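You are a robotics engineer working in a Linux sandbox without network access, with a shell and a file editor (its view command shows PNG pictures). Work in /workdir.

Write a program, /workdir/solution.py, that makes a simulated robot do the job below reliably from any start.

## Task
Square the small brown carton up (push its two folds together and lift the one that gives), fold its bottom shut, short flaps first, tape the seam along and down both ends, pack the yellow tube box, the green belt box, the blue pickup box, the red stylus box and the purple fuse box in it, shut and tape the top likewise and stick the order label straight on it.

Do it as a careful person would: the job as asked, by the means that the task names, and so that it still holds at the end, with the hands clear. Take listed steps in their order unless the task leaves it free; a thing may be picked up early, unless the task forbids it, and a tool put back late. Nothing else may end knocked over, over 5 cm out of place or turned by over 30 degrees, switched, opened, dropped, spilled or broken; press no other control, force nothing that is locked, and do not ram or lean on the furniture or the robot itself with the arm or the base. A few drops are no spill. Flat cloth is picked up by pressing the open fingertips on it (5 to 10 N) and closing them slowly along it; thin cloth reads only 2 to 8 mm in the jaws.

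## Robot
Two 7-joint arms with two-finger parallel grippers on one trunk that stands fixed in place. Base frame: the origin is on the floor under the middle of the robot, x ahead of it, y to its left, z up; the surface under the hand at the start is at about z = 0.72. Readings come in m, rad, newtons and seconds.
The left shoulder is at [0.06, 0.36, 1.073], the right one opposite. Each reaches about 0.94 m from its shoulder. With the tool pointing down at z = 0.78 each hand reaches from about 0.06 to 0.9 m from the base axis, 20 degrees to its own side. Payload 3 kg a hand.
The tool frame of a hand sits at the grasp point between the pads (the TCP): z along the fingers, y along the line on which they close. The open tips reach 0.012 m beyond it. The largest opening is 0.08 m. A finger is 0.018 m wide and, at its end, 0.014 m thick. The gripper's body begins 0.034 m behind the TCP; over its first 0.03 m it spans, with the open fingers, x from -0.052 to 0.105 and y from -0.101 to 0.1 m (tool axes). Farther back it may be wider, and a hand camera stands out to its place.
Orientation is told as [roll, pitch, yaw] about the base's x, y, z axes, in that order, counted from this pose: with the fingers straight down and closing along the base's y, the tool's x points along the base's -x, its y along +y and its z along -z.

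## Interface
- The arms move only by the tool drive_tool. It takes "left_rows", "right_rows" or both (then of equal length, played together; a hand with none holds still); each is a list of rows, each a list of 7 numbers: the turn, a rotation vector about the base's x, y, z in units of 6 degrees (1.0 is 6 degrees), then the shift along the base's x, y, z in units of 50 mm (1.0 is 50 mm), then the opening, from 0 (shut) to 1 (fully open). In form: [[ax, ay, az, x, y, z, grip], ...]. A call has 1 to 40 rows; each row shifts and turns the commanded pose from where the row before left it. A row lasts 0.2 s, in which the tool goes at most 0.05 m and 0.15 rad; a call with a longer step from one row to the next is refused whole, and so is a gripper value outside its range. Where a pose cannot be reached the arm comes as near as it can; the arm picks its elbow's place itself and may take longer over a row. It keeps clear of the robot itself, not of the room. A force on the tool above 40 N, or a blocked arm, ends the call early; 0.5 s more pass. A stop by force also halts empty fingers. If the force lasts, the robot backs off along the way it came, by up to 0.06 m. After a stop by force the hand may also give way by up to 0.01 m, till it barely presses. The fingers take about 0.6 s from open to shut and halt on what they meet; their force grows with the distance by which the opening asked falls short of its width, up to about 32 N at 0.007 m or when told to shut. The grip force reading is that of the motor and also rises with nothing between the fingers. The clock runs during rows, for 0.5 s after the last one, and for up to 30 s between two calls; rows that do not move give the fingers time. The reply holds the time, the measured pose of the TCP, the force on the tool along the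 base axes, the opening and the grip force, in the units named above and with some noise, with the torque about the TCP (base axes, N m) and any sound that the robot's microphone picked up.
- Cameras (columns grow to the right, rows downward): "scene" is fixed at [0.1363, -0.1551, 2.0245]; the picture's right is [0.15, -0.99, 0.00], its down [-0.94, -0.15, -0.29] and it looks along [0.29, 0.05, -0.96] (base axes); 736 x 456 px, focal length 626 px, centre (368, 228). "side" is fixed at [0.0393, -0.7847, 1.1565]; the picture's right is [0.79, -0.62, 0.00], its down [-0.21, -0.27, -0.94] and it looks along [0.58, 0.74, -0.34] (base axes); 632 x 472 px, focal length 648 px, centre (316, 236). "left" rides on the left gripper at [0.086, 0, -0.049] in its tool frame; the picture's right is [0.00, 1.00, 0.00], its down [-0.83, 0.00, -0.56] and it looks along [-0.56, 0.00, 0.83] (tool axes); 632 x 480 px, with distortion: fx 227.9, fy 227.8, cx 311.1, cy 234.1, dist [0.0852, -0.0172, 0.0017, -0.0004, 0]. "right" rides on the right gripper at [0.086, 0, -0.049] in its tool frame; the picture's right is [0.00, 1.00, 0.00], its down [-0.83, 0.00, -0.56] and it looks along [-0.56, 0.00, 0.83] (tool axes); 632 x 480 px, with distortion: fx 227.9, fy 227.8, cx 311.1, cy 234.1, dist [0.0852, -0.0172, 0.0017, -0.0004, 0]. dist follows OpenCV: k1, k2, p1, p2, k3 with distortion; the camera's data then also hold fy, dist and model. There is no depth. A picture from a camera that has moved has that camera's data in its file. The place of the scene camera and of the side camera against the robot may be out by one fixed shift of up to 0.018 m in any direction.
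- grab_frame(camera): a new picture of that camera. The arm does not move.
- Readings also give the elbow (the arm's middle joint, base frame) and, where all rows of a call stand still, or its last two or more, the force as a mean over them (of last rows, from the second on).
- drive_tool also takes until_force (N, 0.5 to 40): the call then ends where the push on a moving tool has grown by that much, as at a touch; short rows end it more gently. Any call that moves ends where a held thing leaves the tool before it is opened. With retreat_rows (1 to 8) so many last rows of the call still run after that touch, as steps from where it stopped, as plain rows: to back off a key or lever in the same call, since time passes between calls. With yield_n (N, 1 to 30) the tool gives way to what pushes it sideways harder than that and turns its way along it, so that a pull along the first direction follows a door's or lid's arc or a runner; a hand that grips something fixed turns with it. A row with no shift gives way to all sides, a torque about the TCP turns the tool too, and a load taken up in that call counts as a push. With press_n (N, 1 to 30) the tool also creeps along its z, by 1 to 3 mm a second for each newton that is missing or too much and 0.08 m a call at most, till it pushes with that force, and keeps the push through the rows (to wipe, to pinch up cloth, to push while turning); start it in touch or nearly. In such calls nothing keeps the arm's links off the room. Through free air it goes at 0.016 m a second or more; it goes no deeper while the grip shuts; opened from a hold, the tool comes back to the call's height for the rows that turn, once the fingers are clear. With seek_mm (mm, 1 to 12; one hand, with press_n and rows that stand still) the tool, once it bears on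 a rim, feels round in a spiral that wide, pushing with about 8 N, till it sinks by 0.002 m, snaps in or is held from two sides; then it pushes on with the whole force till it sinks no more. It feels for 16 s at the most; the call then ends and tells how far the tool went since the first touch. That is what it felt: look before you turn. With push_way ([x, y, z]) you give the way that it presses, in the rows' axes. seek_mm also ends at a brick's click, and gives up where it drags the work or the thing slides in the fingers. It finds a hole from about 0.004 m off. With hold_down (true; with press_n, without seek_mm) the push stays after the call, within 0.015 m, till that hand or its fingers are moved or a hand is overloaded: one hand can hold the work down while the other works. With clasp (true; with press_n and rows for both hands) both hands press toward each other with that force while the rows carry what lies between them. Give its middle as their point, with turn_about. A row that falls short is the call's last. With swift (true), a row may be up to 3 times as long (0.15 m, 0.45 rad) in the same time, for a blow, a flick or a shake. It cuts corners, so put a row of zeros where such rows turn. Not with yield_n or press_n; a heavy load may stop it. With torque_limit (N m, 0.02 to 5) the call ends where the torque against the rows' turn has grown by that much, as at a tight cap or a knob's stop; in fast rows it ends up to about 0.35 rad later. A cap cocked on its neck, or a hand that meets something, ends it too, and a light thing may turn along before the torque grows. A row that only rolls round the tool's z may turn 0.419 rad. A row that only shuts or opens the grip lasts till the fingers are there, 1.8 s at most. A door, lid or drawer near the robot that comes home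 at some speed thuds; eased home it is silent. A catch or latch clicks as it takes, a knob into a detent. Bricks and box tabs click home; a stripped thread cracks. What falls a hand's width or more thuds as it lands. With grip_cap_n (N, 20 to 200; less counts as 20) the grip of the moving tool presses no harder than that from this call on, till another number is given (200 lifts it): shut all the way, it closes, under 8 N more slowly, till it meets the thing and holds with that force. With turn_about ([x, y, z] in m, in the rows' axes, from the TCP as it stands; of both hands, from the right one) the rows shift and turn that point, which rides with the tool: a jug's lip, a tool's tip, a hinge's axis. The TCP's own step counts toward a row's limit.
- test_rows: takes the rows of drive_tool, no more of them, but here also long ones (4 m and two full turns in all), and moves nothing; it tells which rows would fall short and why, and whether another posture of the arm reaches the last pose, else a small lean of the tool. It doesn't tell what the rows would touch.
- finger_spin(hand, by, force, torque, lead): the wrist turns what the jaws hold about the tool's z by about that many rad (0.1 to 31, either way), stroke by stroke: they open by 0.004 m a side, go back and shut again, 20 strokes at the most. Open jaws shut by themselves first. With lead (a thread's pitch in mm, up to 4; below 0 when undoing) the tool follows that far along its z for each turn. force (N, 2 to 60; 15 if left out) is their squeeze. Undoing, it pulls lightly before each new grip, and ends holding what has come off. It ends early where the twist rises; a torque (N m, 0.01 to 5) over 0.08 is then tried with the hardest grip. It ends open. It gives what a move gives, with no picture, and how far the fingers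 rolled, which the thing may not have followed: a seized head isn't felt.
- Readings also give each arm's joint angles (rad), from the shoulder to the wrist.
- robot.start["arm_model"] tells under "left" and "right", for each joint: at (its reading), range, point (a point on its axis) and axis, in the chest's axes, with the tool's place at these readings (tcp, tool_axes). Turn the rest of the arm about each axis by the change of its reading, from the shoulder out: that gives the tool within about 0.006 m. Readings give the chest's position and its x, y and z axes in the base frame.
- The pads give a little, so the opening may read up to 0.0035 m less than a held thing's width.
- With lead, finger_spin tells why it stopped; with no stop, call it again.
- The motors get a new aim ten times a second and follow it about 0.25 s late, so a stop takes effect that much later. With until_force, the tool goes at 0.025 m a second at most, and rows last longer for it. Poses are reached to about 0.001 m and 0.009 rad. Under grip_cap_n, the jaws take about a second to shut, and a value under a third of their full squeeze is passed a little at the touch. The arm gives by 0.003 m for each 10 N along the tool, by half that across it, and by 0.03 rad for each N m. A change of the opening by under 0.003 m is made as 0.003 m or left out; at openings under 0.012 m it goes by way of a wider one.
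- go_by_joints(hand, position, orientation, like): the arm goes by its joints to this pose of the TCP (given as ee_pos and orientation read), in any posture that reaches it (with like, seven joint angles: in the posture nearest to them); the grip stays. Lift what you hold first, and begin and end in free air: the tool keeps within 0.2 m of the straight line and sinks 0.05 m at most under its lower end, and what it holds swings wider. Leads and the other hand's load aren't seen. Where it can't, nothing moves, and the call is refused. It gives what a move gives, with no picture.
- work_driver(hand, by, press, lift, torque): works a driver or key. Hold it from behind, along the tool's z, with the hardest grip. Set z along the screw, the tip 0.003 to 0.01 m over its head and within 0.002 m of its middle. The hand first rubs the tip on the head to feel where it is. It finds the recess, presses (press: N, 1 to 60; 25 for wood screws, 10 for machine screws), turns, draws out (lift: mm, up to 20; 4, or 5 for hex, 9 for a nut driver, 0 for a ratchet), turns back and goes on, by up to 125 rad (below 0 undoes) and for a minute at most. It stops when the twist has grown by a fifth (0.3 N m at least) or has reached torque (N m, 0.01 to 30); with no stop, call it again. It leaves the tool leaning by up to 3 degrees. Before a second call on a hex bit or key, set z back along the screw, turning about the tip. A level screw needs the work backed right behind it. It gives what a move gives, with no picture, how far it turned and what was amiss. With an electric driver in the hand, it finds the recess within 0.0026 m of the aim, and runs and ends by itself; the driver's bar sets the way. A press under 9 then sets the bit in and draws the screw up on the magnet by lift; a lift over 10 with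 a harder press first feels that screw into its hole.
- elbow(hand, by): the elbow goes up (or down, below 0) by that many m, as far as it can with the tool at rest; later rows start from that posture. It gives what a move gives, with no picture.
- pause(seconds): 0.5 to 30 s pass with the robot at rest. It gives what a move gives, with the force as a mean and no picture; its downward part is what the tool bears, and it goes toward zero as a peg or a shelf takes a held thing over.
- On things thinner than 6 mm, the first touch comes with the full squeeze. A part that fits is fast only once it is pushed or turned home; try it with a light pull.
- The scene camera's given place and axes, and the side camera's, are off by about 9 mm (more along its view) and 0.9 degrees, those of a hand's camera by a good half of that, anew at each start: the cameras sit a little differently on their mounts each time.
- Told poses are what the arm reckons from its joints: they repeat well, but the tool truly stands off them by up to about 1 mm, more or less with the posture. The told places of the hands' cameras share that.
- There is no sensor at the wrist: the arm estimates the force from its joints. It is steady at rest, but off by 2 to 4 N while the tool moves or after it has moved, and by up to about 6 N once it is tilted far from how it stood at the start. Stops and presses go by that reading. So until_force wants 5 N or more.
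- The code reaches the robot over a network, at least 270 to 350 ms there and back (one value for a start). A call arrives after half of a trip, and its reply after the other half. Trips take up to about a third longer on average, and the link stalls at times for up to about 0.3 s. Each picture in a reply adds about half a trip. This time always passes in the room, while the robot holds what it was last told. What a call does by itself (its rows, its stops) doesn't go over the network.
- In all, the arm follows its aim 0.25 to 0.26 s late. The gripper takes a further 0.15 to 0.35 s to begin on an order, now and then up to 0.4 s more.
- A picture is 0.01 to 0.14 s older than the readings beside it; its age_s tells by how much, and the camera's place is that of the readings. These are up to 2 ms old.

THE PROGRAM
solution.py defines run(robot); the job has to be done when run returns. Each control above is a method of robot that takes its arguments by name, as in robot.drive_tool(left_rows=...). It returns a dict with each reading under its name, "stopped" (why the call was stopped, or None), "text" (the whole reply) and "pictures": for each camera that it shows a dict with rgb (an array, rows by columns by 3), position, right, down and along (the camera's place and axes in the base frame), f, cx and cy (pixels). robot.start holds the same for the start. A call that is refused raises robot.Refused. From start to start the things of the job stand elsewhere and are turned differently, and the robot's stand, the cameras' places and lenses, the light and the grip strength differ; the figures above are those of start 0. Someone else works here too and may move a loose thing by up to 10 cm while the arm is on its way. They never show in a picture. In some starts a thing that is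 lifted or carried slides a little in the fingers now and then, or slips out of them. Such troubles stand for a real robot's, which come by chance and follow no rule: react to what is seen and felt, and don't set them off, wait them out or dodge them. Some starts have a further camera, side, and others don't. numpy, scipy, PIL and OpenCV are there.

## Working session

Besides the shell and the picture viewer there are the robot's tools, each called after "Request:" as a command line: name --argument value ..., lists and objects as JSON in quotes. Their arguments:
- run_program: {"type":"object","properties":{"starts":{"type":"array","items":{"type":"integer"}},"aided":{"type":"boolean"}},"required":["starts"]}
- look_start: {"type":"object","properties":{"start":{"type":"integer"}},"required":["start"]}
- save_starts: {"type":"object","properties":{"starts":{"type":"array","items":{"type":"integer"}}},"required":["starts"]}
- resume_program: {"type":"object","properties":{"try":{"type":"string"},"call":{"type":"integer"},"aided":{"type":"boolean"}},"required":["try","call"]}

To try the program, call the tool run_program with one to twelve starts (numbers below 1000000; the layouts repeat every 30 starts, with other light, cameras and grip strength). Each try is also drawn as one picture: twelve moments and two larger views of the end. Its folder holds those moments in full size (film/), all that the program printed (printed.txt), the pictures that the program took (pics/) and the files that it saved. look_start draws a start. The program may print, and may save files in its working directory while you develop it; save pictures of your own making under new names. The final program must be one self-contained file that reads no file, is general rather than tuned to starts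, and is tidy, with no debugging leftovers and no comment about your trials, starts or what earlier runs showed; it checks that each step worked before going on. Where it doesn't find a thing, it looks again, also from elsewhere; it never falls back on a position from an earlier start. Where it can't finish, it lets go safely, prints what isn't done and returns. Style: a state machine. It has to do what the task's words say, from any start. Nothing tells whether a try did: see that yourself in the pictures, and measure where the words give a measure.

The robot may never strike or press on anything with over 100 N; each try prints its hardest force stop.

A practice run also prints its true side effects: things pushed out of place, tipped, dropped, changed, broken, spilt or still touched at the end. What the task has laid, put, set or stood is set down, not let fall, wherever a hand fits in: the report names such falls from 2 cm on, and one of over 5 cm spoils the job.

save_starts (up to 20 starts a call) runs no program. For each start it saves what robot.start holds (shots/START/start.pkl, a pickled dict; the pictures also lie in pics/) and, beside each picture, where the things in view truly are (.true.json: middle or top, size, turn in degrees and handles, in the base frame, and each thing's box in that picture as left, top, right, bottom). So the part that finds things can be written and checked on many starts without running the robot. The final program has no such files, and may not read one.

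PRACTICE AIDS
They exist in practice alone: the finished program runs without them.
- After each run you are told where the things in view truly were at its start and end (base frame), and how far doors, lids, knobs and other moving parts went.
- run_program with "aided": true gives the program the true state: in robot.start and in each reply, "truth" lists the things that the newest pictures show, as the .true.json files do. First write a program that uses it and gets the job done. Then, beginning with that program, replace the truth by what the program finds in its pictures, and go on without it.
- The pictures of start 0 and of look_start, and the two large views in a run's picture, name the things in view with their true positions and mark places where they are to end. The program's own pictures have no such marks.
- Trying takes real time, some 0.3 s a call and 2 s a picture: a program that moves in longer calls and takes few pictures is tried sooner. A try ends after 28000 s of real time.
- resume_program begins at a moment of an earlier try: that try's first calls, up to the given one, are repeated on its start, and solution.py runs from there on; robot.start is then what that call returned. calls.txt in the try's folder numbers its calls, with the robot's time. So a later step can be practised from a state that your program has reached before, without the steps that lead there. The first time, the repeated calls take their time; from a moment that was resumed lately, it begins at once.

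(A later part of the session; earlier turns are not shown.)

```bash
cd /workdir && cat src/00_head.py src/10_arms.py src/20_things.py
```

```text
"""Erect, pack, tape and label a small carton with two arms.

The job is a state machine. After each action both hand cameras look at the carton, a model of it
is fitted to the pictures, and what is seen decides the next state. Lengths are in metres, angles
in degrees, and places in the robot's base frame unless told otherwise.
"""
import functools
import itertools
import math
from collections import Counter
from contextlib import suppress
from dataclasses import dataclass, replace
from operator import itemgetter

import cv2
import numpy as np
from scipy.spatial.transform import Rotation

HANDS = ("left", "right")
X, Y, Z = np.eye(3)
TABLE_TOP, BOARD_TOP = 0.72, 0.73
FIRST = itemgetter(0)


# ------------------------------------------------------------------------------------ geometry

def vec(*values):
    return np.array(values, float)


def unit(v):
    return v / np.linalg.norm(v)


def sincos(angle):
    return math.sin(math.radians(angle)), math.cos(math.radians(angle))


def azimuth(angle):
    """The level unit vector at this angle from the base's x axis."""
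    s, c = sincos(angle)
    return vec(c, s, 0)


def bearing(v):
    """The angle of a vector about the vertical."""
    return math.degrees(math.atan2(v[1], v[0]))


def wrap(angle, period=360):
    return (angle + period / 2) % period - period / 2


def turn(rotvec):
    """The matrix of a rotation vector in radians."""
    return cv2.Rodrigues(np.asarray(rotvec, float))[0]


def rot(axis, angle):
    return turn(unit(axis) * math.radians(angle))


def rotvec(R):
    return Rotation.from_matrix(R).as_rotvec()


def frame(z, x):
    """Right-handed axes with this z, and with x as near as can be to the one given."""
    z = unit(z)
    x = unit(x - z * (x @ z))
    return np.column_stack([x, np.cross(z, x), z])


def ramp(value, low, high):
    return np.clip((value - low) / (high - low), 0, 1)


CORNERS = np.array(list(itertools.product((-1, 1), repeat=3)), float)


@functools.lru_cache(maxsize=None)
def cuboid_edges(size):
    """Spots along the edges of a cuboid, each with its tangent and the normals of its two faces."""
    spots = []
    for k, s, t in itertools.product(range(3), (-1, 1), (-1, 1)):
        along, first, second = np.roll(np.eye(3), -k, axis=0) * vec(1, s, t)[:, None]
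        count = min(40, int(size[k] / 0.005))
        spots += [((first + second + along * share) * size / 2, along, first, second)
                  for share in np.linspace(-1, 1, count + 2)[1:-1]]
    return np.array(spots)


@dataclass
class Block:
    """A cuboid, or just a frame: middle, axes (as columns) and edge lengths."""
    p: np.ndarray
    R: np.ndarray
    size: np.ndarray = None

    def point(self, x, y, z):
        return self.p + self.R @ vec(x, y, z)

    def part(self, middle, size):
        return Block(self.point(*middle), self.R, vec(*size))

    def corners(self):
        return self.p + (CORNERS * self.size / 2) @ self.R.T

    def edges(self):
        spots = cuboid_edges(tuple(self.size)) @ self.R.T
        spots[:, 0] += self.p
        return spots

    def distance(self, points):
        """Distance of each point from the surface, negative inside."""
        d = np.abs((points - self.p) @ self.R) - self.size / 2
        return np.linalg.norm(np.maximum(d, 0), axis=-1) + np.minimum(d.max(axis=-1), 0)

    def entry(self, eye, points):
        """Where rays from an eye enter the block: 1 at their points, infinite if they miss it."""
        start, way = (eye - self.p) @ self.R, (points - eye) @ self.R + 1e-12
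        near, far = (-self.size / 2 - start) / way, (self.size / 2 - start) / way
        enter, leave = np.minimum(near, far).max(axis=-1), np.maximum(near, far).min(axis=-1)
        return np.where((0 < enter) & (enter < leave), enter, np.inf)


class Disc(Block):
    """A flat round face in its frame's x-y plane, as wide as its block."""

    def edges(self):
        spokes = [azimuth(angle) for angle in range(0, 360, 6)]
        spots = np.array([(out * self.size[0] / 2, np.cross(Z, out), Z + out / 99, out / 99 - Z)
                          for out in spokes]) @ self.R.T
        spots[:, 0] += self.p
        return spots

    def entry(self, eye, points):
        return np.full(len(points), np.inf)


# ---------------------------------------------------------------------------------------- arms

OPEN, SHUT = 0.08, 0.0
FAST, SLOW, GENTLE = 0.24, 0.1, 0.02    # tool speeds in m/s
FINGER_TIP = 0.012                      # beyond the grasp point
FINGER_EDGE = 0.009                     # half a finger's width
ROW_TIME, ROW_TURN, ROWS_PER_CALL = 0.2, 0.145, 40
PLAIN_POSTURE = [0.0, 0.0, 0.0, 2.2, 0.0, 0.9, 0.0]
ELBOW_AHEAD = [1.2, 0.6, 0.2, 2.1, -1.6, 1.3, 0.8]      # for the left hand pointing forward


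class Trouble(Exception):
    """A step did not go as it should."""


class OutOfReach(Trouble):
    """An arm could not follow its path."""


@dataclass
class Pose:
    """An aim for one hand, the speed to it, and the time to stay there."""
    p: np.ndarray
    R: np.ndarray
    opening: float = None
    speed: float = FAST
    wait: float = 0.0

    def __add__(self, shift):
        return replace(self, p=self.p + shift)

    def __sub__(self, shift):
        return replace(self, p=self.p - shift)

    def but(self, **changes):
        return replace(self, **changes)

    def back(self, distance):
        """The pose drawn back along the fingers."""
        return self - self.R[:, 2] * distance

    def at_height(self, z):
        return self + Z * (z - self.p[2])


def tip(point, R, opening=None, x=0.0, y=0.0, **how):
    """The pose that puts the spot (x, y) of the fingertips' plane on a point."""
    return Pose(point - R @ vec(x, y, FINGER_TIP), R, opening, **how)


def downward(camera_side, lean=0):
    """Axes of a hand that points down and leans toward the side on which its camera is."""
    s, c = sincos(lean)
    return frame(-Z * c - camera_side * s, camera_side)


def heading(hand, R):
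    """The turn of a hand about the vertical, counted the way its wrist can go."""
    middle = -60 if hand == "left" else 60
    return middle + wrap(bearing(-R[:, 0]) - middle)


class Arms:
    """Drives the hands through lists of poses and keeps the latest readings."""

    def __init__(self, robot):
        self.robot = robot
        self.reading = dict(robot.start)
        self.aim = {}
        self.heard = ""         # the sounds during the last move
        for hand in HANDS:
            self.aim[hand] = self.pose(hand).but(opening=self.width(hand))

    def pose(self, hand):
        R = Rotation.from_euler("xyz", self.reading[hand + "_orientation"]).as_matrix()
        return Pose(vec(*self.reading[hand + "_ee_pos"]), R @ downward(-X))

    def width(self, hand):
        return self.reading[hand + "_gripper_width"]

    def holds(self, hand):
        """Whether a hand that was told to shut has something between its fingers."""
        return self.aim[hand].opening == SHUT and self.width(hand) > 0.0015

    def settle(self, *hands):
        """Count the next rows from the measured pose; only for hands that touch nothing."""
        for hand in hands:
            self.aim[hand] = self.pose(hand).but(opening=self.aim[hand].opening)

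    def move(self, left=None, right=None, **options):
        """Play the paths side by side; None in a path keeps that hand where it is.

        Returns True if a touch asked for by until_force ended the move.
        """
        paths = {hand: path for hand, path in zip(HANDS, (left, right)) if path}
        rows, goal = self._rows(paths)
        self.heard = ""
        for first in range(0, len(rows[next(iter(paths))]), ROWS_PER_CALL):
            last = first + ROWS_PER_CALL
            part = {hand + "_rows": rows[hand][first:last] for hand in paths}
            reply = self._call(self.robot.drive_tool, **part, **options)
            missed = "out of reach" in reply["text"] and any(
                np.linalg.norm(self.aim[hand].p + np.sum(rows[hand][:last], axis=0)[3:6] * 0.05
                               - self.pose(hand).p) > 0.008 for hand in paths)
            if reply["stopped"] or missed:
                for hand in paths:
                    squeezing = self.reading[hand + "_grasp_force"] > 5
                    self.aim[hand].opening = SHUT if squeezing else self.width(hand)
                self.settle(*paths)
                if "until_force" in options and "as was asked" in str(reply["stopped"]):
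                    return True
                raise Trouble(reply["stopped"]) if reply["stopped"] else OutOfReach(
                    "a pose was out of reach")
        self.aim.update(goal)
        return False

    def travel(self, left=None, right=None):
        """Take empty hands through free air, and leave their arms in a plain posture."""
        poses = {hand: pose for hand, pose in zip(HANDS, (left, right)) if pose}
        with suppress(OutOfReach):
            self.move(**{hand: [pose] for hand, pose in poses.items()})
        for hand, pose in poses.items():
            joints = self.reading[hand + "_joint angles"]
            wound = abs(joints[2]) > 0.35 or abs(joints[4]) > 1.5 or joints[5] < 0.1
            if wound or np.linalg.norm(self.pose(hand).p - pose.p) > 0.01:
                try:
                    self.unwind(hand, pose)
                except OutOfReach:      # too cramped here: do it in the open space at the side
                    aside = vec(0.5, 0.4 if hand == "left" else -0.4, 1.1)
                    with suppress(OutOfReach):
                        self.move(**{hand: [Pose(aside, self.aim[hand].R)]})
                    self.unwind(hand, Pose(aside, downward(-X)))
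                    self.move(**{hand: [pose]})
        self.settle(*poses)

    def reaches(self, hand, path):
        """Whether the hand can follow a path from where it is."""
        rows = self._rows({hand: path})[0][hand][:ROWS_PER_CALL]
        try:
            return "every row is in reach" in self.robot.test_rows(**{hand + "_rows": rows})["text"]
        except self.robot.Refused:
            return False

    def unwind(self, hand, pose, like=PLAIN_POSTURE):
        """Go through free air to a pose, with the joints as near as can be to given angles."""
        angles = Rotation.from_matrix(pose.R @ downward(-X).T).as_euler("xyz")
        reply = self._call(self.robot.go_by_joints, hand=hand, position=pose.p.tolist(),
                           orientation=angles.tolist(), like=like)
        self.settle(hand)
        if reply["stopped"]:
            raise Trouble(reply["stopped"])

    def _call(self, control, **arguments):
        try:
            reply = control(**arguments)
        except self.robot.Refused as refusal:
            raise OutOfReach(f"a move was refused: {refusal}") from refusal
        self.reading.update(reply)
        self.heard += "".join(line for line in reply["text"].splitlines() if line.startswith("heard"))
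        return reply

    def _rows(self, paths):
        """The rows for some paths, and the aims at which they end."""
        now = {hand: self.aim[hand] for hand in paths}
        rows = {hand: [] for hand in paths}
        for goals in itertools.zip_longest(*paths.values()):
            legs = {hand: Leg(hand, now[hand], goal or now[hand].but(wait=0))
                    for hand, goal in zip(paths, goals)}
            count = max(leg.count for leg in legs.values())
            still = round(max(leg.goal.wait for leg in legs.values()) / ROW_TIME)
            for hand, leg in legs.items():
                rows[hand] += leg.rows(count, still)
                now[hand] = leg.goal.but(speed=FAST, wait=0)
        return rows, now


class Leg:
    """The straight way of one hand from a pose to the next."""

    def __init__(self, hand, start, goal):
        self.start = start
        self.goal = goal if goal.opening is not None else goal.but(opening=start.opening)
        self.shift = goal.p - start.p
        self.swing = np.zeros(3)
        if max(start.R[2, 2], goal.R[2, 2]) < -0.7:
            swing = heading(hand, goal.R) - heading(hand, start.R)
            if abs(swing) > 120:        # the shortest turn may be one that the wrist cannot make
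                self.swing = Z * math.radians(swing)
        self.rest = rotvec(turn(-self.swing) @ goal.R @ start.R.T)
        angle = np.linalg.norm(self.swing + self.rest)
        self.count = max(1, math.ceil(np.linalg.norm(self.shift) / (goal.speed * ROW_TIME) - 1e-6),
                         math.ceil(angle / ROW_TURN))

    def rows(self, count, still):
        grip = float(np.clip(self.goal.opening / OPEN, 0, 1))
        turned = [turn(self.swing * f) @ turn(self.rest * f) for f in np.linspace(0, 1, count + 1)]
        shift = (self.shift / count / 0.05).tolist()
        rows = [(np.degrees(rotvec(b @ a.T)) / 6).round(9).tolist() + shift + [grip]
                for a, b in zip(turned, turned[1:])]
        return rows + [[0.0] * 6 + [grip]] * still


# -------------------------------------------------------------------------------------- things

LENGTH, WIDTH, HEIGHT = 0.2, 0.135, 0.086   # of the carton, between its creases
CARD, FLAP = 0.0035, 0.068
LONG_HINGE, SHORT_HINGE = 0.069, 0.102      # the flaps' hinges, from the carton's middle
SHORT_DROP = 0.004                          # the short flaps hinge lower than the long ones
FOLDED = 70                                 # a flap that is seen beyond this angle is shut

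# How the carton's own axes (across the seam, along it, toward the end in work) lie at yaw 0.
POSTURES = {"lying": rot(Y, -90), "inverted": np.eye(3), "on end": rot(X, -90),
            "upright": np.eye(3)}


@dataclass
class Carton:
    """The carton as last seen. Flat, it is a lying carton with a skew of nearly 90 degrees.

    The flaps are those of the end in work, in the order near, far, left, right: 0 is straight
    up, 90 shut and -90 spread outward.
    """
    posture: str
    x: float
    y: float
    yaw: float
    skew: float = 0.0
    flaps: tuple = (0.0, 0.0, 0.0, 0.0)

    @property
    def R(self):
        return rot(Z, self.yaw) @ POSTURES[self.posture]

    @property
    def middle(self):
        above_board = {"lying": CARD + WIDTH / 2 * sincos(self.skew)[1],
                       "inverted": FLAP + HEIGHT / 2 + 0.0005,
                       "on end": LENGTH / 2 + CARD + 0.0005,
                       "upright": HEIGHT / 2 + 0.002}[self.posture]
        return vec(self.x, self.y, BOARD_TOP + above_board)

    @property
    def left(self):
        return azimuth(self.yaw + (90 if self.posture == "lying" else 0))

    @property
    def near(self):
        return np.cross(Z, self.left)

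    @property
    def rim(self):
        """Height of the long flaps' hinges while the carton stands."""
        return self.middle[2] + HEIGHT / 2

    def point(self, left=0.0, near=0.0, up=0.0):
        """A point counted from the middle of the rim."""
        return vec(self.x, self.y, self.rim + up) + self.left * left + self.near * near

    def panels(self):
        """Walls and flaps, as blocks."""
        s, c = sincos(self.skew)
        slant, middle, R = vec(c, -s, 0), self.middle, self.R
        below = 0.0 if self.posture in ("lying", "inverted") else 90.0
        blocks = []
        for k, angle in enumerate(self.flaps):
            side = 1 - 2 * (k % 2)
            if k < 2:
                crease, outward = Y * LENGTH / 2, np.cross(Z, slant)
                span, half_height = WIDTH, HEIGHT / 2 - SHORT_DROP
            else:
                crease, outward, span, half_height = slant * WIDTH / 2, X, LENGTH, HEIGHT / 2
            outward = outward * side
            wall, along = crease * side + outward * CARD / 2, np.cross(Z, outward)
            blocks.append(Block(middle + R @ wall, R @ frame(Z, along),
                                vec(span + CARD, CARD, 2 * half_height)))
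            for end, bend in ((1, angle), (-1, below)):
                s, c = sincos(bend)
                way = Z * end * c - outward * s
                centre = wall + Z * end * half_height + way * FLAP / 2
                blocks.append(Block(middle + R @ centre, R @ frame(way, along),
                                    vec(span - CARD, CARD, FLAP)))
        return blocks


@dataclass
class Item:
    """A box to pack and its place in the carton."""
    colour: tuple       # its hue, how far off that may be, and the least saturation
    size: tuple         # along the seam, across it and upward when packed
    near: float         # its middle, along the seam
    left: float         # and across it
    base: float = 0.0   # height of the box that it lies on

    def lies_flat(self, box):
        return abs(box.size[2] - self.size[2]) < 0.002


RED = (7, 16, 0.45)
ITEMS = {
    "yellow tube box": Item((83, 11, 0.6), (0.085, 0.034, 0.034), -0.050, 0.008),
    "green belt box": Item((141, 16, 0.44), (0.075, 0.045, 0.022), -0.050, 0.008, base=0.034),
    "blue pickup box": Item((232, 30, 0.22), (0.048, 0.048, 0.034), 0.057, 0.004),
    "red stylus box": Item(RED, (0.030, 0.036, 0.026), 0.012, -0.012),
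    "purple fuse box": Item((302, 24, 0.22), (0.055, 0.030, 0.022), 0.057, 0.004, base=0.034),
}
GUN_HEIGHT = 0.044      # of the grasp point on the tape gun's handle, where the gun lies
HUB = vec(-0.065, -0.026, 0.01)             # in the gun's own axes, from the grasp point
ROLL_CORE = vec(0.0637, -0.027, -0.0095)    # in the tool's axes while the right hand holds the gun
ROLLER = vec(0.17, 0.0345, 0.015)           # the middle of its axle, likewise
LABEL_SIZE = vec(0.09, 0.06, 0.0004)
BOARD_SIZE = vec(0.33, 0.78, BOARD_TOP - TABLE_TOP)


def gun_parts(gun):
    """The red hub and handle of the tape gun, given its frame at the grasp point."""
    return [Disc(gun.point(*HUB), gun.R, vec(0.0714, 0.0714, 0)),
            gun.part((0.063, 0.0005, -0.014), (0.122, 0.021, 0.024))]


def furniture(board):
    """The fixed things that a hand has to keep off, given the frame of the board's top."""
    return [Block(board.point(0, 0, -0.005), board.R, BOARD_SIZE),
            Block(board.point(0.2, 0, -0.03), board.R, vec(0.84, 1.3, 0.04)),            # table
            Block(board.point(0.101, -0.208, 0.0375), board.R, vec(0.118, 0.12, 0.075)),  # feeder
            Block(board.point(0.275, 0, 0.121), board.R @ rot(Y, 35), vec(0.012, 0.42, 0.32))]
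```

```bash
cd /workdir && cat src/25_fit.py src/30_eyes.py
```

```text
# ------------------------------------------------------------------------- fitting to pictures

@dataclass
class View:
    """A picture from a hand's camera."""
    hand: str
    p: np.ndarray           # the camera's place
    R: np.ndarray           # its axes: right, down, along
    lens: np.ndarray        # its matrix
    bend: np.ndarray        # and its distortion
    light: np.ndarray       # log of the green channel
    warm: np.ndarray        # log of red over green; 0 on the grey board
    yellow: np.ndarray      # log of green over blue; 0 on the grey board
    screens: list           # blocks that hide what is behind them

    def corrected(self, mount=np.zeros(6), cast=np.zeros(2)):
        """The view with an error of the camera's mount or a colour cast taken out."""
        view = replace(self, p=self.p + self.R @ mount[:3], R=self.R @ turn(mount[3:]))
        if cast.any():
            view.warm, view.yellow = self.warm - float(cast[0]), self.yellow - float(cast[1])
        return view

    def project(self, points):
        x, y, z = np.moveaxis((points - self.p) @ self.R, -1, 0)
        x, y = x / np.maximum(z, 0.005), y / np.maximum(z, 0.005)
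        k1, k2, p1, p2, k3 = self.bend
        r = np.minimum(x * x + y * y, 3.5)
        gain = 1 + r * (k1 + r * (k2 + r * k3)) + 2 * (p1 * y + p2 * x)
        return np.stack([x * gain + p2 * r, y * gain + p1 * r, np.ones_like(x)], -1) @ self.lens[:2].T

    def ground(self, pixel, z):
        """The point at a height that a pixel shows."""
        x, y = cv2.undistortPoints(vec(*pixel).reshape(1, 1, 2), self.lens, self.bend).ravel()
        ray = self.R @ vec(x, y, 1)
        return self.p + ray * (z - self.p[2]) / min(ray[2], -0.05)

    def shows(self, points, solids=()):
        """Which points are in the picture and hidden neither by a screen nor by these solids."""
        pixels = self.project(points)
        shown = ((points - self.p) @ self.R[:, 2] > 0.015) & (pixels > 4).all(axis=-1)
        shown &= (pixels < vec(*self.light.shape[::-1]) - 5).all(axis=-1)
        for block in [*self.screens, *solids]:
            shown &= block.entry(self.p, points) > 0.995
        return shown


def sample(image, pixels):
    """The values of an image at some pixels."""
    spots = np.clip(pixels, -1, 9999).astype(np.float32).reshape(-1, 2)
    width = 1000
    padded = np.resize(spots, (len(spots) // width + 1, width, 2))
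    values = cv2.remap(image, padded, None, cv2.INTER_LINEAR, borderMode=cv2.BORDER_REPLICATE)
    return values.ravel()[:len(spots)].reshape(pixels.shape[:-1])


def edge_spots(solids):
    return np.vstack([solid.edges() for solid in solids])


def contours(view, solids, behind=(), free=True):
    """The visible spots of edges at which solids turn away from the camera.

    Returns their numbers, their pixels and their outward normals in the picture. If free, only
    those count that stand against the background and not against another solid.
    """
    points, tangents, first, second = edge_spots(solids).transpose(1, 0, 2)
    rays = points - view.p
    chosen = np.flatnonzero((rays * first).sum(1) * (rays * second).sum(1) < 0)
    points, tangents = points[chosen], tangents[chosen]
    outward = np.cross(rays[chosen], tangents)
    outward *= (np.sign((outward * (first + second)[chosen]).sum(1))
                / np.linalg.norm(outward, axis=1))[:, None]
    beside = points + outward * (0.005 if free else 0.001)
    keep = view.shows(beside, () if free else [*solids, *behind])
    for solid in [*solids, *behind] * free:
        keep &= np.isinf(solid.entry(view.p, beside))
    pixels = view.project(points[keep])
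    along = view.project(points[keep] + tangents[keep] * 0.0005) - pixels
    normals = along[:, ::-1] * vec(1, -1) / np.linalg.norm(along, axis=1, keepdims=True)
    side = np.sign((normals * (view.project(beside[keep]) - pixels)).sum(1))
    return chosen[keep], pixels, normals * side[:, None]


def steps(mask, pixels, normals, reach):
    """How far outward from each pixel a mask falls off most clearly, and by how much."""
    width = int(np.clip(reach // 3, 2, 6))
    offsets = np.arange(-reach - width - 1, reach + width + 2)
    profile = sample(mask, pixels[:, None] + normals[:, None] * offsets[:, None])
    inner = slice(width, len(offsets) - width)
    fall = sum(np.roll(profile, k, 1) - np.roll(profile, -k, 1)
               for k in range(1, width + 1))[:, inner] / width
    offsets = offsets[inner]
    best = 1 + np.argmax((fall * np.exp(-(offsets / (1.5 * reach)) ** 2))[:, 1:-1], axis=1)
    before, peak, after = (fall[np.arange(len(best)), best + k] for k in (-1, 0, 1))
    shift = np.clip((after - before) / np.maximum(2 * (2 * peak - before - after), 1e-3), -1, 1)
    return offsets[best] + shift, np.maximum(peak, 0)


def fit(scene, start, spread, reaches=(24, 16, 10, 6, 4, 3, 2)):
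    """Find the numbers for which the outlines of some solids lie on the borders of masks.

    scene(numbers) lists (view, mask, solids); spread tells how far each number may be from its
    start. Returns the numbers and the share of the outlines that the masks bear out.
    """
    start, spread = np.asarray(start, float), np.asarray(spread, float)
    change, support = np.zeros(len(start)), 0.0
    for reach in reaches:
        sights = scene(start + change * spread)
        found = [contours(view, solids) for view, _, solids in sights]
        offsets, weights = np.hstack([steps(mask, pixels, normals, reach) for (_, mask, _), (
            _, pixels, normals) in zip(sights, found)])
        if len(offsets) < 12:
            return start, 0.0

        def shifts(other):
            return np.hstack([
                ((view.project(edge_spots(solids)[chosen, 0]) - pixels) * normals).sum(1)
                for (view, _, solids), (chosen, pixels, normals) in zip(scene(other), found)])

        slopes = np.column_stack([shifts(start + (change + nudge) * spread) / 0.01
                                  for nudge in np.eye(len(start)) * 0.01])
        step, scale = np.zeros(len(start)), max(0.7, reach / 4)
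        for tolerance in (4 * scale, 2 * scale, scale, scale):
            trust = weights ** 2 / (1 + ((slopes @ step - offsets) / tolerance) ** 2) ** 2
            weighted = slopes.T * trust / (2 * scale) ** 2
            step = np.linalg.solve(weighted @ slopes + np.eye(len(start)), weighted @ offsets - change)
        change += step
        support = np.mean(ramp(weights, 0.1, 0.4) * ramp(np.abs(slopes @ step - offsets), 2.5, 1.2))
    return start + change * spread, support


# ---------------------------------------------------------------------------------------- eyes

MOUNT_SPREAD = [0.004, 0.004, 0.008, 0.007, 0.007, 0.007]


def hand_blocks(pose, opening):
    """The parts of a hand, a little too large."""
    hand = Block(pose.p, pose.R)
    return ([hand.part((0, side * (opening / 2 + 0.015), -0.011), (0.022, 0.034, 0.05))
             for side in (1, -1)]
            + [hand.part((0, 0, -0.085), (0.056, 0.21, 0.104)),
               hand.part((0.093, 0, -0.06), (0.04, 0.04, 0.04)),
               hand.part((0, 0, -0.2), (0.1, 0.1, 0.14))])


def card_mask(view):
    return np.minimum(ramp(view.warm, 0.03, 0.21), ramp(view.yellow, 0.07, 0.3))


def table_mask(view):
    return ramp(view.yellow - view.warm, 0.12, 0.32) * (view.warm < 0)


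def colour_mask(view, colour):
    hue, tolerance, least = colour
    off = np.abs(wrap(np.degrees(np.arctan2(view.yellow, view.warm)) - hue))
    mask = (ramp(np.hypot(view.warm, view.yellow), 0.72 * least, 1.28 * least)
            * ramp(off, tolerance + 4, tolerance - 4))
    chroma = np.ptp(np.exp([view.light + view.warm, view.light, view.light - view.yellow]), axis=0)
    peak = cv2.dilate(chroma * mask, np.ones((5, 5)))
    return mask * ramp(chroma / (peak + 1), 0.4, 0.6)       # without the blur round bright patches


def level_frame(x, y, yaw, z=BOARD_TOP):
    return Block(vec(x, y, z), rot(Z, yaw))


def plan(views, masks, middle, half, z, pitch):
    """A map of masks on a level plane, rows along x: their sum and how many views show each cell."""
    xs, ys = (np.arange(-h, h + pitch / 2, pitch) for h in half)
    points = np.stack(np.broadcast_arrays(middle[0] + xs[:, None], middle[1] + ys, z), -1)
    shown = [view.shows(points) for view in views]
    total = sum(sample(mask, view.project(points)) * seen
                for view, mask, seen in zip(views, masks, shown))
    return points, total, sum(shown)


def dense_places(views, masks, middle, half, z, window, least):
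    """The places on a level plane around which the masks are strong, the strongest first."""
    points, total, count = plan(views, masks, middle, half, z, 0.004)
    density = cv2.blur((total / np.maximum(count, 1)).astype(np.float32),
                       tuple(round(side / 0.004) for side in window[::-1]))
    places = []
    while density.max() > least and len(places) < 4:
        places.append(points.reshape(-1, 3)[density.argmax()])
        density[np.linalg.norm(points - places[-1], axis=-1) < 0.08] = 0
    return places


def colour_cast(views, board):
    """The tint that the grey board has in one camera's views."""
    spots = np.array([board.point(x, y, 0) for x in np.linspace(-0.15, 0.15, 30)
                      for y in np.linspace(-0.37, 0.37, 70)])
    tints = np.hstack([[sample(channel, view.project(spots[view.shows(spots)]))
                        for channel in (view.warm, view.yellow)] for view in views]).T
    cast = np.zeros(2)
    for limit in (0.22, 0.12, 0.08):
        grey = np.linalg.norm(tints - cast, axis=1) < limit
        cast = np.median(tints[grey], axis=0) if grey.any() else cast
    return cast


def region(view, block):
    """A mask of the part of a picture that a block would fill."""
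    outline = cv2.convexHull(np.clip(view.project(block.corners()), -999, 9999).astype(np.int32))
    return cv2.fillConvexPoly(np.zeros(view.light.shape, np.uint8), outline, 1)


def hull_of(mask, more=0.0):
    """The filled hull of a mask's larger patches and of what adjoins them in another, or None."""
    count, patches = cv2.connectedComponents((np.maximum(mask, more) > 0.4).astype(np.uint8))
    weights = np.bincount(patches.ravel(), (mask > 0.8).ravel(), count)
    if weights.max() < 15:
        return None
    pixels = cv2.findNonZero((weights > 0.03 * weights.max())[patches].astype(np.uint8))
    hull = cv2.fillConvexPoly(np.zeros(mask.shape, np.uint8), cv2.convexHull(pixels), 1)
    return cv2.GaussianBlur(hull.astype(np.float32), (0, 0), 0.6)


def box_hulls(views, masks, space, glare):
    """The views that show a box within a space, each with its hull; glare counts if asked for."""
    hulls = []
    for view, mask in zip(views, masks):
        if view.shows(space.p[None])[0]:
            inside = region(view, space)
            bright = view.light > np.median(view.light[inside > 0]) + 0.3
            hull = hull_of(mask * inside, glare * inside * bright * (1 - card_mask(view)))
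            if hull is not None:
                hulls.append((view, hull))
    return hulls


def coverage(view, mask, points):
    """How much more of a mask than of its background lies within the hull of some points."""
    hull = cv2.convexHull(np.clip(view.project(points), -999, 9999).astype(np.float32) / 4)
    small = mask[::4, ::4]
    inside = cv2.fillConvexPoly(np.zeros(small.shape, np.uint8), hull.round().astype(np.int32), 1)
    return (small[inside > 0] - 0.5).sum()


def flap_evidence(views, masks, carton):
    """How well the pictures show the edges of the flaps in work, and card between those edges."""
    panels = carton.panels()
    flaps, walls = panels[1::3], panels[::3]
    grid = np.array(list(itertools.product(np.linspace(-0.42, 0.42, 10), [0], (-0.1, 0.15, 0.4))))
    faces = np.vstack([flap.p + (grid * flap.size) @ flap.R.T for flap in flaps])
    level = np.repeat(np.abs(carton.flaps) > FOLDED, len(grid))
    evidence = 0.0
    for view, mask in zip(views, masks):
        _, pixels, normals = contours(view, flaps, walls, free=False)
        spots = pixels[:, None] + normals[:, None] * np.arange(-3, 4)[:, None]
        profiles = np.array([sample(c, spots) for c in (view.light, view.warm, view.yellow)])
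        jumps = np.abs(profiles[..., 2:] - profiles[..., :-2]).sum(axis=0).max(axis=-1)
        evidence += (ramp(jumps, 0.06, 0.25) * sample(mask, spots[:, 0]) - 0.6).sum()
        shown = view.shows(faces + unit(view.p - carton.middle) * 0.008, flaps + walls)
        pixels = view.project(faces[shown])
        light = sample(view.light, pixels)
        dark = level[shown] * ramp(light.max(initial=0) - light, 0.9, 1.4)
        evidence += (sample(mask, pixels) - 1 - dark).sum()
    return evidence


def fit_carton(views, masks, guess, reaches):
    """The support for the carton that fits best near a guess, and that carton."""
    def carton(n):
        return Carton(guess.posture, *n[:4], tuple(n[4:]))

    def scene(n):
        panels = carton(n).panels()
        return [(view, mask, panels) for view, mask in zip(views, masks)]

    spread = [10] + [0.1] * 4 if guess.posture == "lying" else [1.5] + [4] * 4
    numbers, support = fit(scene, [guess.x, guess.y, guess.yaw, guess.skew, *guess.flaps],
                           [0.02, 0.02, 8] + spread, reaches)
    return support, carton(numbers)


def with_flaps_seen(views, masks, carton):
    """The carton with each flap at the angle that the pictures bear out best."""
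    flaps = list(carton.flaps)
    for k in (2, 3, 0, 1):
        if k < 2 and min(flaps[2:]) > FOLDED:       # hidden under the long flaps
            flaps[k] = 90
            continue

        def evidence(angle):
            turned = replace(carton, flaps=(*flaps[:k], angle, *flaps[k + 1:]))
            return flap_evidence(views, masks, turned) - min(10, abs(angle - flaps[k]) / 3)

        flaps[k] = max(range(-102 if k >= 2 else -30, 91, 4), key=evidence)
    return replace(carton, flaps=tuple(flaps))


def measure_carton(views, masks, guess, flaps_known=False):
    _, carton = fit_carton(views, masks, guess, (30, 20, 12, 8, 5, 3))
    if carton.posture in ("inverted", "upright") and not flaps_known:
        carton = with_flaps_seen(views, masks, carton)
    return fit_carton(views, masks, carton, (6, 4, 3, 2))


def carton_guesses(views, masks, expected, board):
    """For each way that the carton may lie, the place on the board where it covers most card."""
    kinds = [Carton("lying", 0, 0, 0, skew) for skew in (88, 60, 30, 0)]
    kinds += [expected if posture == expected.posture else Carton(posture, 0, 0, 100)
              for posture in ("inverted", "on end", "upright")]
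    places = [board.point(x, y, 0) * vec(1, 1, 0)
              for x in np.arange(-0.15, 0.16, 0.03) for y in np.arange(-0.24, 0.31, 0.03)]
    for kind in kinds:
        guesses = []
        for yaw in kind.yaw + np.arange(-90, 90, 15):
            shape = replace(kind, x=0, y=0, yaw=yaw)
            points = np.vstack([panel.corners() for panel in shape.panels()])
            guesses += [(sum(coverage(view, mask, points + place) for view, mask in zip(views, masks)),
                         replace(shape, x=place[0], y=place[1])) for place in places]
        yield max(guesses, key=FIRST)[1]


def fit_box(hulls, guess, floor, tilt):
    """The support for the best box near a guess with its lowest corner on a floor, and that box."""
    def box(n):
        R = turn(n[2:]) @ guess.R
        height = (np.hypot(R[2], 0.02) - 0.02 * (1 - R[2] ** 2)) @ guess.size / 2
        return Block(vec(n[0], n[1], floor + height), R, guess.size)

    numbers, support = fit(lambda n: [(view, hull, [box(n)]) for view, hull in hulls],
                           [*guess.p[:2], 0, 0, 0], [0.02, 0.02, tilt, tilt, 0.6],
                           (16, 12, 8, 6, 4, 3, 2, 2))
    return support, box(numbers)


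def measure_box(hulls, size, board):
    """The support for the box that fills some hulls, level or tilted, and that box."""
    view, hull = max(hulls, key=lambda pair: pair[1].sum())
    place = view.ground(np.argwhere(hull > 0.5).mean(axis=0)[::-1], BOARD_TOP + size[2] / 2)
    off_board = replace(furniture(board)[0], size=BOARD_SIZE + Z).distance(place)
    floors = [BOARD_TOP] * int(off_board < 0.015) + [TABLE_TOP] * int(off_board > -0.015)
    support, level = max((fit_box(hulls, Block(place, rot(Z, yaw), size), floor, 1e-4)
                          for yaw in range(0, 180, 30) for floor in floors), key=FIRST)
    tilted_support, tilted = max(
        (fit_box(hulls, replace(level, R=rot(azimuth(angle), 16) @ level.R), floors[-1], 0.25)
         for angle in range(0, 360, 90)), key=FIRST)
    doubt = 0.03 if -0.015 < off_board < 0.06 else 0.25     # boxes tilt over the board's edge
    return max((support, level), (tilted_support - doubt, tilted), key=FIRST)


def fit_gun(views, guess, spread, reaches):
    """The support for the best gun near a guess, and that gun; the spread is in its own axes."""
    def gun(n):
        return Block(guess.point(*n[:3]), guess.R @ turn(n[3:]))

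    masks = [colour_mask(view, RED) for view in views]
    numbers, support = fit(lambda n: [(view, mask, gun_parts(gun(n)))
                                      for view, mask in zip(views, masks)],
                           np.zeros(6), spread, reaches)
    return support, gun(numbers)


def fit_label(views, guess):
    """The white label that lies near a guess, or None."""
    hulls = []
    for view in views:
        inside = region(view, guess.part((0, 0, 0), (0.13, 0.1, 0.01))) > 0
        if inside.any():
            white = (ramp(view.light - np.percentile(view.light[inside], 90), -0.32, -0.12)
                     * ramp(np.hypot(view.warm, view.yellow), 0.3, 0.2))
            hulls += [(view, hull) for hull in [hull_of(white * inside)] if hull is not None]

    def label(n):
        return replace(guess, p=guess.p + vec(*n[:2], 0), R=rot(Z, n[2]) @ guess.R)

    if not hulls:
        return None
    numbers, support = fit(lambda n: [(view, hull, [label(n)]) for view, hull in hulls],
                           np.zeros(3), [0.02, 0.02, 15])
    return label(numbers) if support > 0.6 else None


def tape_contrast(view, carton, near, up):
    """How much the middle of the carton differs from both its sides at a place along the seam."""
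    across = azimuth(carton.yaw - carton.skew)
    way = Z if up < 0 else carton.near
    points = np.array([[carton.point(0, near, up) + across * (left + side) + way * ahead
                        for side in np.linspace(-0.008, 0.008, 5)
                        for ahead in np.linspace(-0.006, 0.006, 5)] for left in (-0.043, 0, 0.043)])
    if not view.shows(points + unit(view.p - points[1, 12]) * 0.01, carton.panels()).all():
        return 0.0
    shades = np.array([np.median(sample(channel, view.project(points)), axis=1)
                       for channel in (view.warm, view.yellow / 2, view.light / 4)])
    return np.linalg.norm(shades @ vec(-0.5, 1, -0.5))


class Eyes:
    """Finds things with the two hand cameras."""

    def __init__(self, arms):
        self.arms = arms
        self.mounts = {hand: np.zeros(6) for hand in HANDS}
        self.casts = {hand: np.zeros(2) for hand in HANDS}

    def look(self, *hands):
        screens = [block for hand in HANDS
                   for block in hand_blocks(self.arms.pose(hand), self.arms.width(hand))]
        views = []
        for hand in hands:
            picture = self.arms.robot.grab_frame(camera=hand)["pictures"][hand]
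            smooth = cv2.GaussianBlur(np.asarray(picture["rgb"], np.float32), (0, 0), 0.7)
            red, green, blue = cv2.split(np.log(smooth + 4))
            lens = np.array([[picture["f"], 0, picture["cx"]],
                             [0, picture.get("fy", picture["f"]), picture["cy"]], [0, 0, 1]])
            axes = frame(vec(*picture["along"]), vec(*picture["right"]))
            view = View(hand, vec(*picture["position"]), axes, lens,
                        vec(*picture.get("dist", [0] * 5)), green, red - green, green - blue, screens)
            views.append(view.corrected(self.mounts[hand], self.casts[hand]))
        return views

    def find_board(self, views):
        """Roughly: the board is a patch that is not green, with green table all round it."""
        masks = [table_mask(view) for view in views]
        points, total, count = plan(views, masks, (0.55, -0.1), (0.5, 0.8), BOARD_TOP, 0.005)
        green = np.where(count > 0, total / np.maximum(count, 1) - 0.5, 0).astype(np.float32)
        cells = np.stack(np.meshgrid(np.arange(-60, 61), np.arange(-95, 96), [0], indexing="ij"), -1)
        best, board = 0.25, None
        for yaw in range(-24, 25, 2):
            gap = Block(np.zeros(3), rot(Z, yaw), BOARD_SIZE + Z).distance(cells[:, :, 0] * 0.005)
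            kernel = (np.sign(gap) * (np.abs(gap) < 0.02)).astype(np.float32)
            match = cv2.filter2D(green, -1, 2 * kernel / np.abs(kernel).sum(),
                                 borderType=cv2.BORDER_CONSTANT)
            if match.max() > best:
                best = match.max()
                board = level_frame(*points.reshape(-1, 3)[match.argmax(), :2], yaw)
        return board

    def calibrate(self, views, board):
        """Find the cameras' errors, the board and the flat carton, so that all views agree.

        Returns the corrected views, the board and the carton.
        """
        casts = {hand: colour_cast([view for view in views if view.hand == hand], board)
                 for hand in HANDS}
        views = [view.corrected(cast=casts[view.hand]) for view in views]
        boards, cards = [1 - table_mask(view) for view in views], [card_mask(view) for view in views]
        places = dense_places(views, cards, board.p, (0.3, 0.4), BOARD_TOP + 0.007, (0.22, 0.335), 0.5)
        if not places:
            raise Trouble("the carton is not in sight")

        def remounted(n):
            return [view.corrected(n[:6] if view.hand == "left" else n[6:12]) for view in views]

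        def scene(n):
            slab, panels = furniture(level_frame(*n[12:15]))[:1], Carton("lying", *n[15:], 88).panels()
            return ([(view, mask, slab) for view, mask in zip(remounted(n), boards)]
                    + [(view, mask, panels) for view, mask in zip(remounted(n), cards)])

        yaw = bearing(board.R[:, 0])
        n, support = fit(scene, [0] * 12 + [*board.p[:2], yaw, *places[0][:2], yaw],
                         MOUNT_SPREAD * 2 + [0.02, 0.02, 3] * 2, (14, 10, 6, 4, 3, 2, 2))
        if support < 0.5:
            raise Trouble("the views do not agree on the board and the carton")
        for hand, mount in zip(HANDS, (n[:6], n[6:12])):
            self.mounts[hand] += mount
            self.casts[hand] += casts[hand]
        return remounted(n), level_frame(*n[12:15]), Carton("lying", *n[15:], 88)

    def find_carton(self, views, expected, board, flaps_known=False):
        masks = [card_mask(view) for view in views]
        fits = [measure_carton(views, masks, expected, flaps_known)]
        if fits[0][0] < 0.5:
            for guess in carton_guesses(views, masks, expected, board):
                support, carton = measure_carton(views, masks, guess)
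                fits.append((support - 0.1 * (carton.posture != expected.posture), carton))
        support, carton = max(fits, key=FIRST)
        return carton if support > 0.4 else None

    def find_box(self, views, name, board, expected=None):
        """A box, with its z axis upward and its other axes as near as can be to the expected."""
        item = ITEMS[name]
        masks = [colour_mask(view, item.colour) for view in views]
        places = dense_places(views, masks, board.point(0.03, 0.19, 0), (0.27, 0.4),
                              BOARD_TOP + 0.015, (0.044, 0.044), 0.04)
        side = 1.6 * max(item.size) + 0.03
        best, box = 0.35, None
        for place, face, glare in itertools.product(places, range(3), (False, True)):
            doubt = 0.12 * (face > 0) + 0.05 * glare        # boxes mostly lie on their usual face
            hulls = best + doubt < 0.85 and box_hulls(
                views, masks, Block(place, np.eye(3), vec(side, side, 0.05)), glare)
            if hulls:
                support, found = measure_box(hulls, np.roll(item.size, face), board)
                if support - doubt > best:
                    best, box = support - doubt, found
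        if box is None or expected is None:
            return box
        turns = [Block(box.p, box.R @ rot(Z, 90 * k), box.size[[k % 2, 1 - k % 2, 2]]) for k in range(4)]
        return min(turns, key=lambda other: np.abs(other.corners() - expected.corners()).sum())

    def find_gun(self, views, board):
        """The frame of the tape gun, if it lies with its hub upward."""
        masks = [colour_mask(view, RED) for view in views]
        top = BOARD_TOP + GUN_HEIGHT + HUB[2]
        fits = []
        for hub in dense_places(views, masks, board.point(0, -0.2, 0), (0.25, 0.4), top,
                                (0.052, 0.052), 0.6):
            def redness(gun):
                points = np.array([gun.point(x, 0, -0.005) for x in np.linspace(0, 0.12, 12)])
                return sum(sample(mask, view.project(points)).sum() for view, mask in zip(views, masks))

            guess = max((Block(hub - rot(Z, yaw) @ HUB, rot(Z, yaw)) for yaw in range(0, 360, 3)),
                        key=redness)
            reaches = (16, 10, 6, 4, 3, 2, 2)
            fits.append(fit_gun(views, guess, [0.01, 0.01, 1e-4, 1e-4, 1e-4, 0.1], reaches))
            support, gun = fit_gun(views, guess, [0.01, 0.01, 0.01, 0.15, 0.15, 0.1], reaches)
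            fits.append((support - 0.15, gun))
        support, gun = max(fits, key=FIRST, default=(0, None))
        return gun if support > 0.65 else None

    def find_gun_slide(self):
        """How far the gun has slid in the right hand, told by the inner edge of its roll."""
        hand = self.arms.pose("right")
        view = replace(self.look("right")[0], screens=[])

        def scene(slide):
            core = Disc(hand.p + hand.R @ (ROLL_CORE + slide), hand.R, vec(0.0762, 0.0762, 0))
            return [(view, -view.light, [core])]

        slide, support = fit(scene, np.zeros(3), [0.01, 0.002, 0.004], (60, 40, 24, 16, 10, 6, 4, 3))
        return slide * vec(1, 0, 1) if support > 0.5 else None

    def find_label(self, views, board):
        return fit_label(views, board.part((0.063, -0.208, 0.075), LABEL_SIZE))

    def shows_inside(self, views, carton, name):
        """Whether a box's colour shows within the carton."""
        bottom = Block(carton.point(0, 0, -0.05), rot(Z, carton.yaw), vec(0.11, 0.19, 0.05))
        return any(cv2.erode(colour_mask(view, ITEMS[name].colour) * region(view, bottom),
                             np.ones((3, 3))).sum() > 10 for view in views)

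    def taped(self, views, carton):
        """Whether tape shows all along the seam and down both ends."""
        wall = LENGTH / 2 + CARD
        places = [(near, 0.002) for near in (-0.075, -0.025, 0.025, 0.075)]
        places += itertools.product((-wall, wall), (-0.012, -0.031))
        return all(max(tape_contrast(view, carton, *place) for view in views) > 0.045
                   for place in places)

    def labelled(self, views, carton):
        """Whether the label lies on the carton's top, in line with its edges."""
        R = rot(Z, carton.yaw - 90)
        label = fit_label(views, Block(carton.point(0.036, 0, 0.003), R, LABEL_SIZE))
        return label is not None and abs(wrap(bearing(label.R[:, 0]) - carton.yaw, 90)) < 8
```

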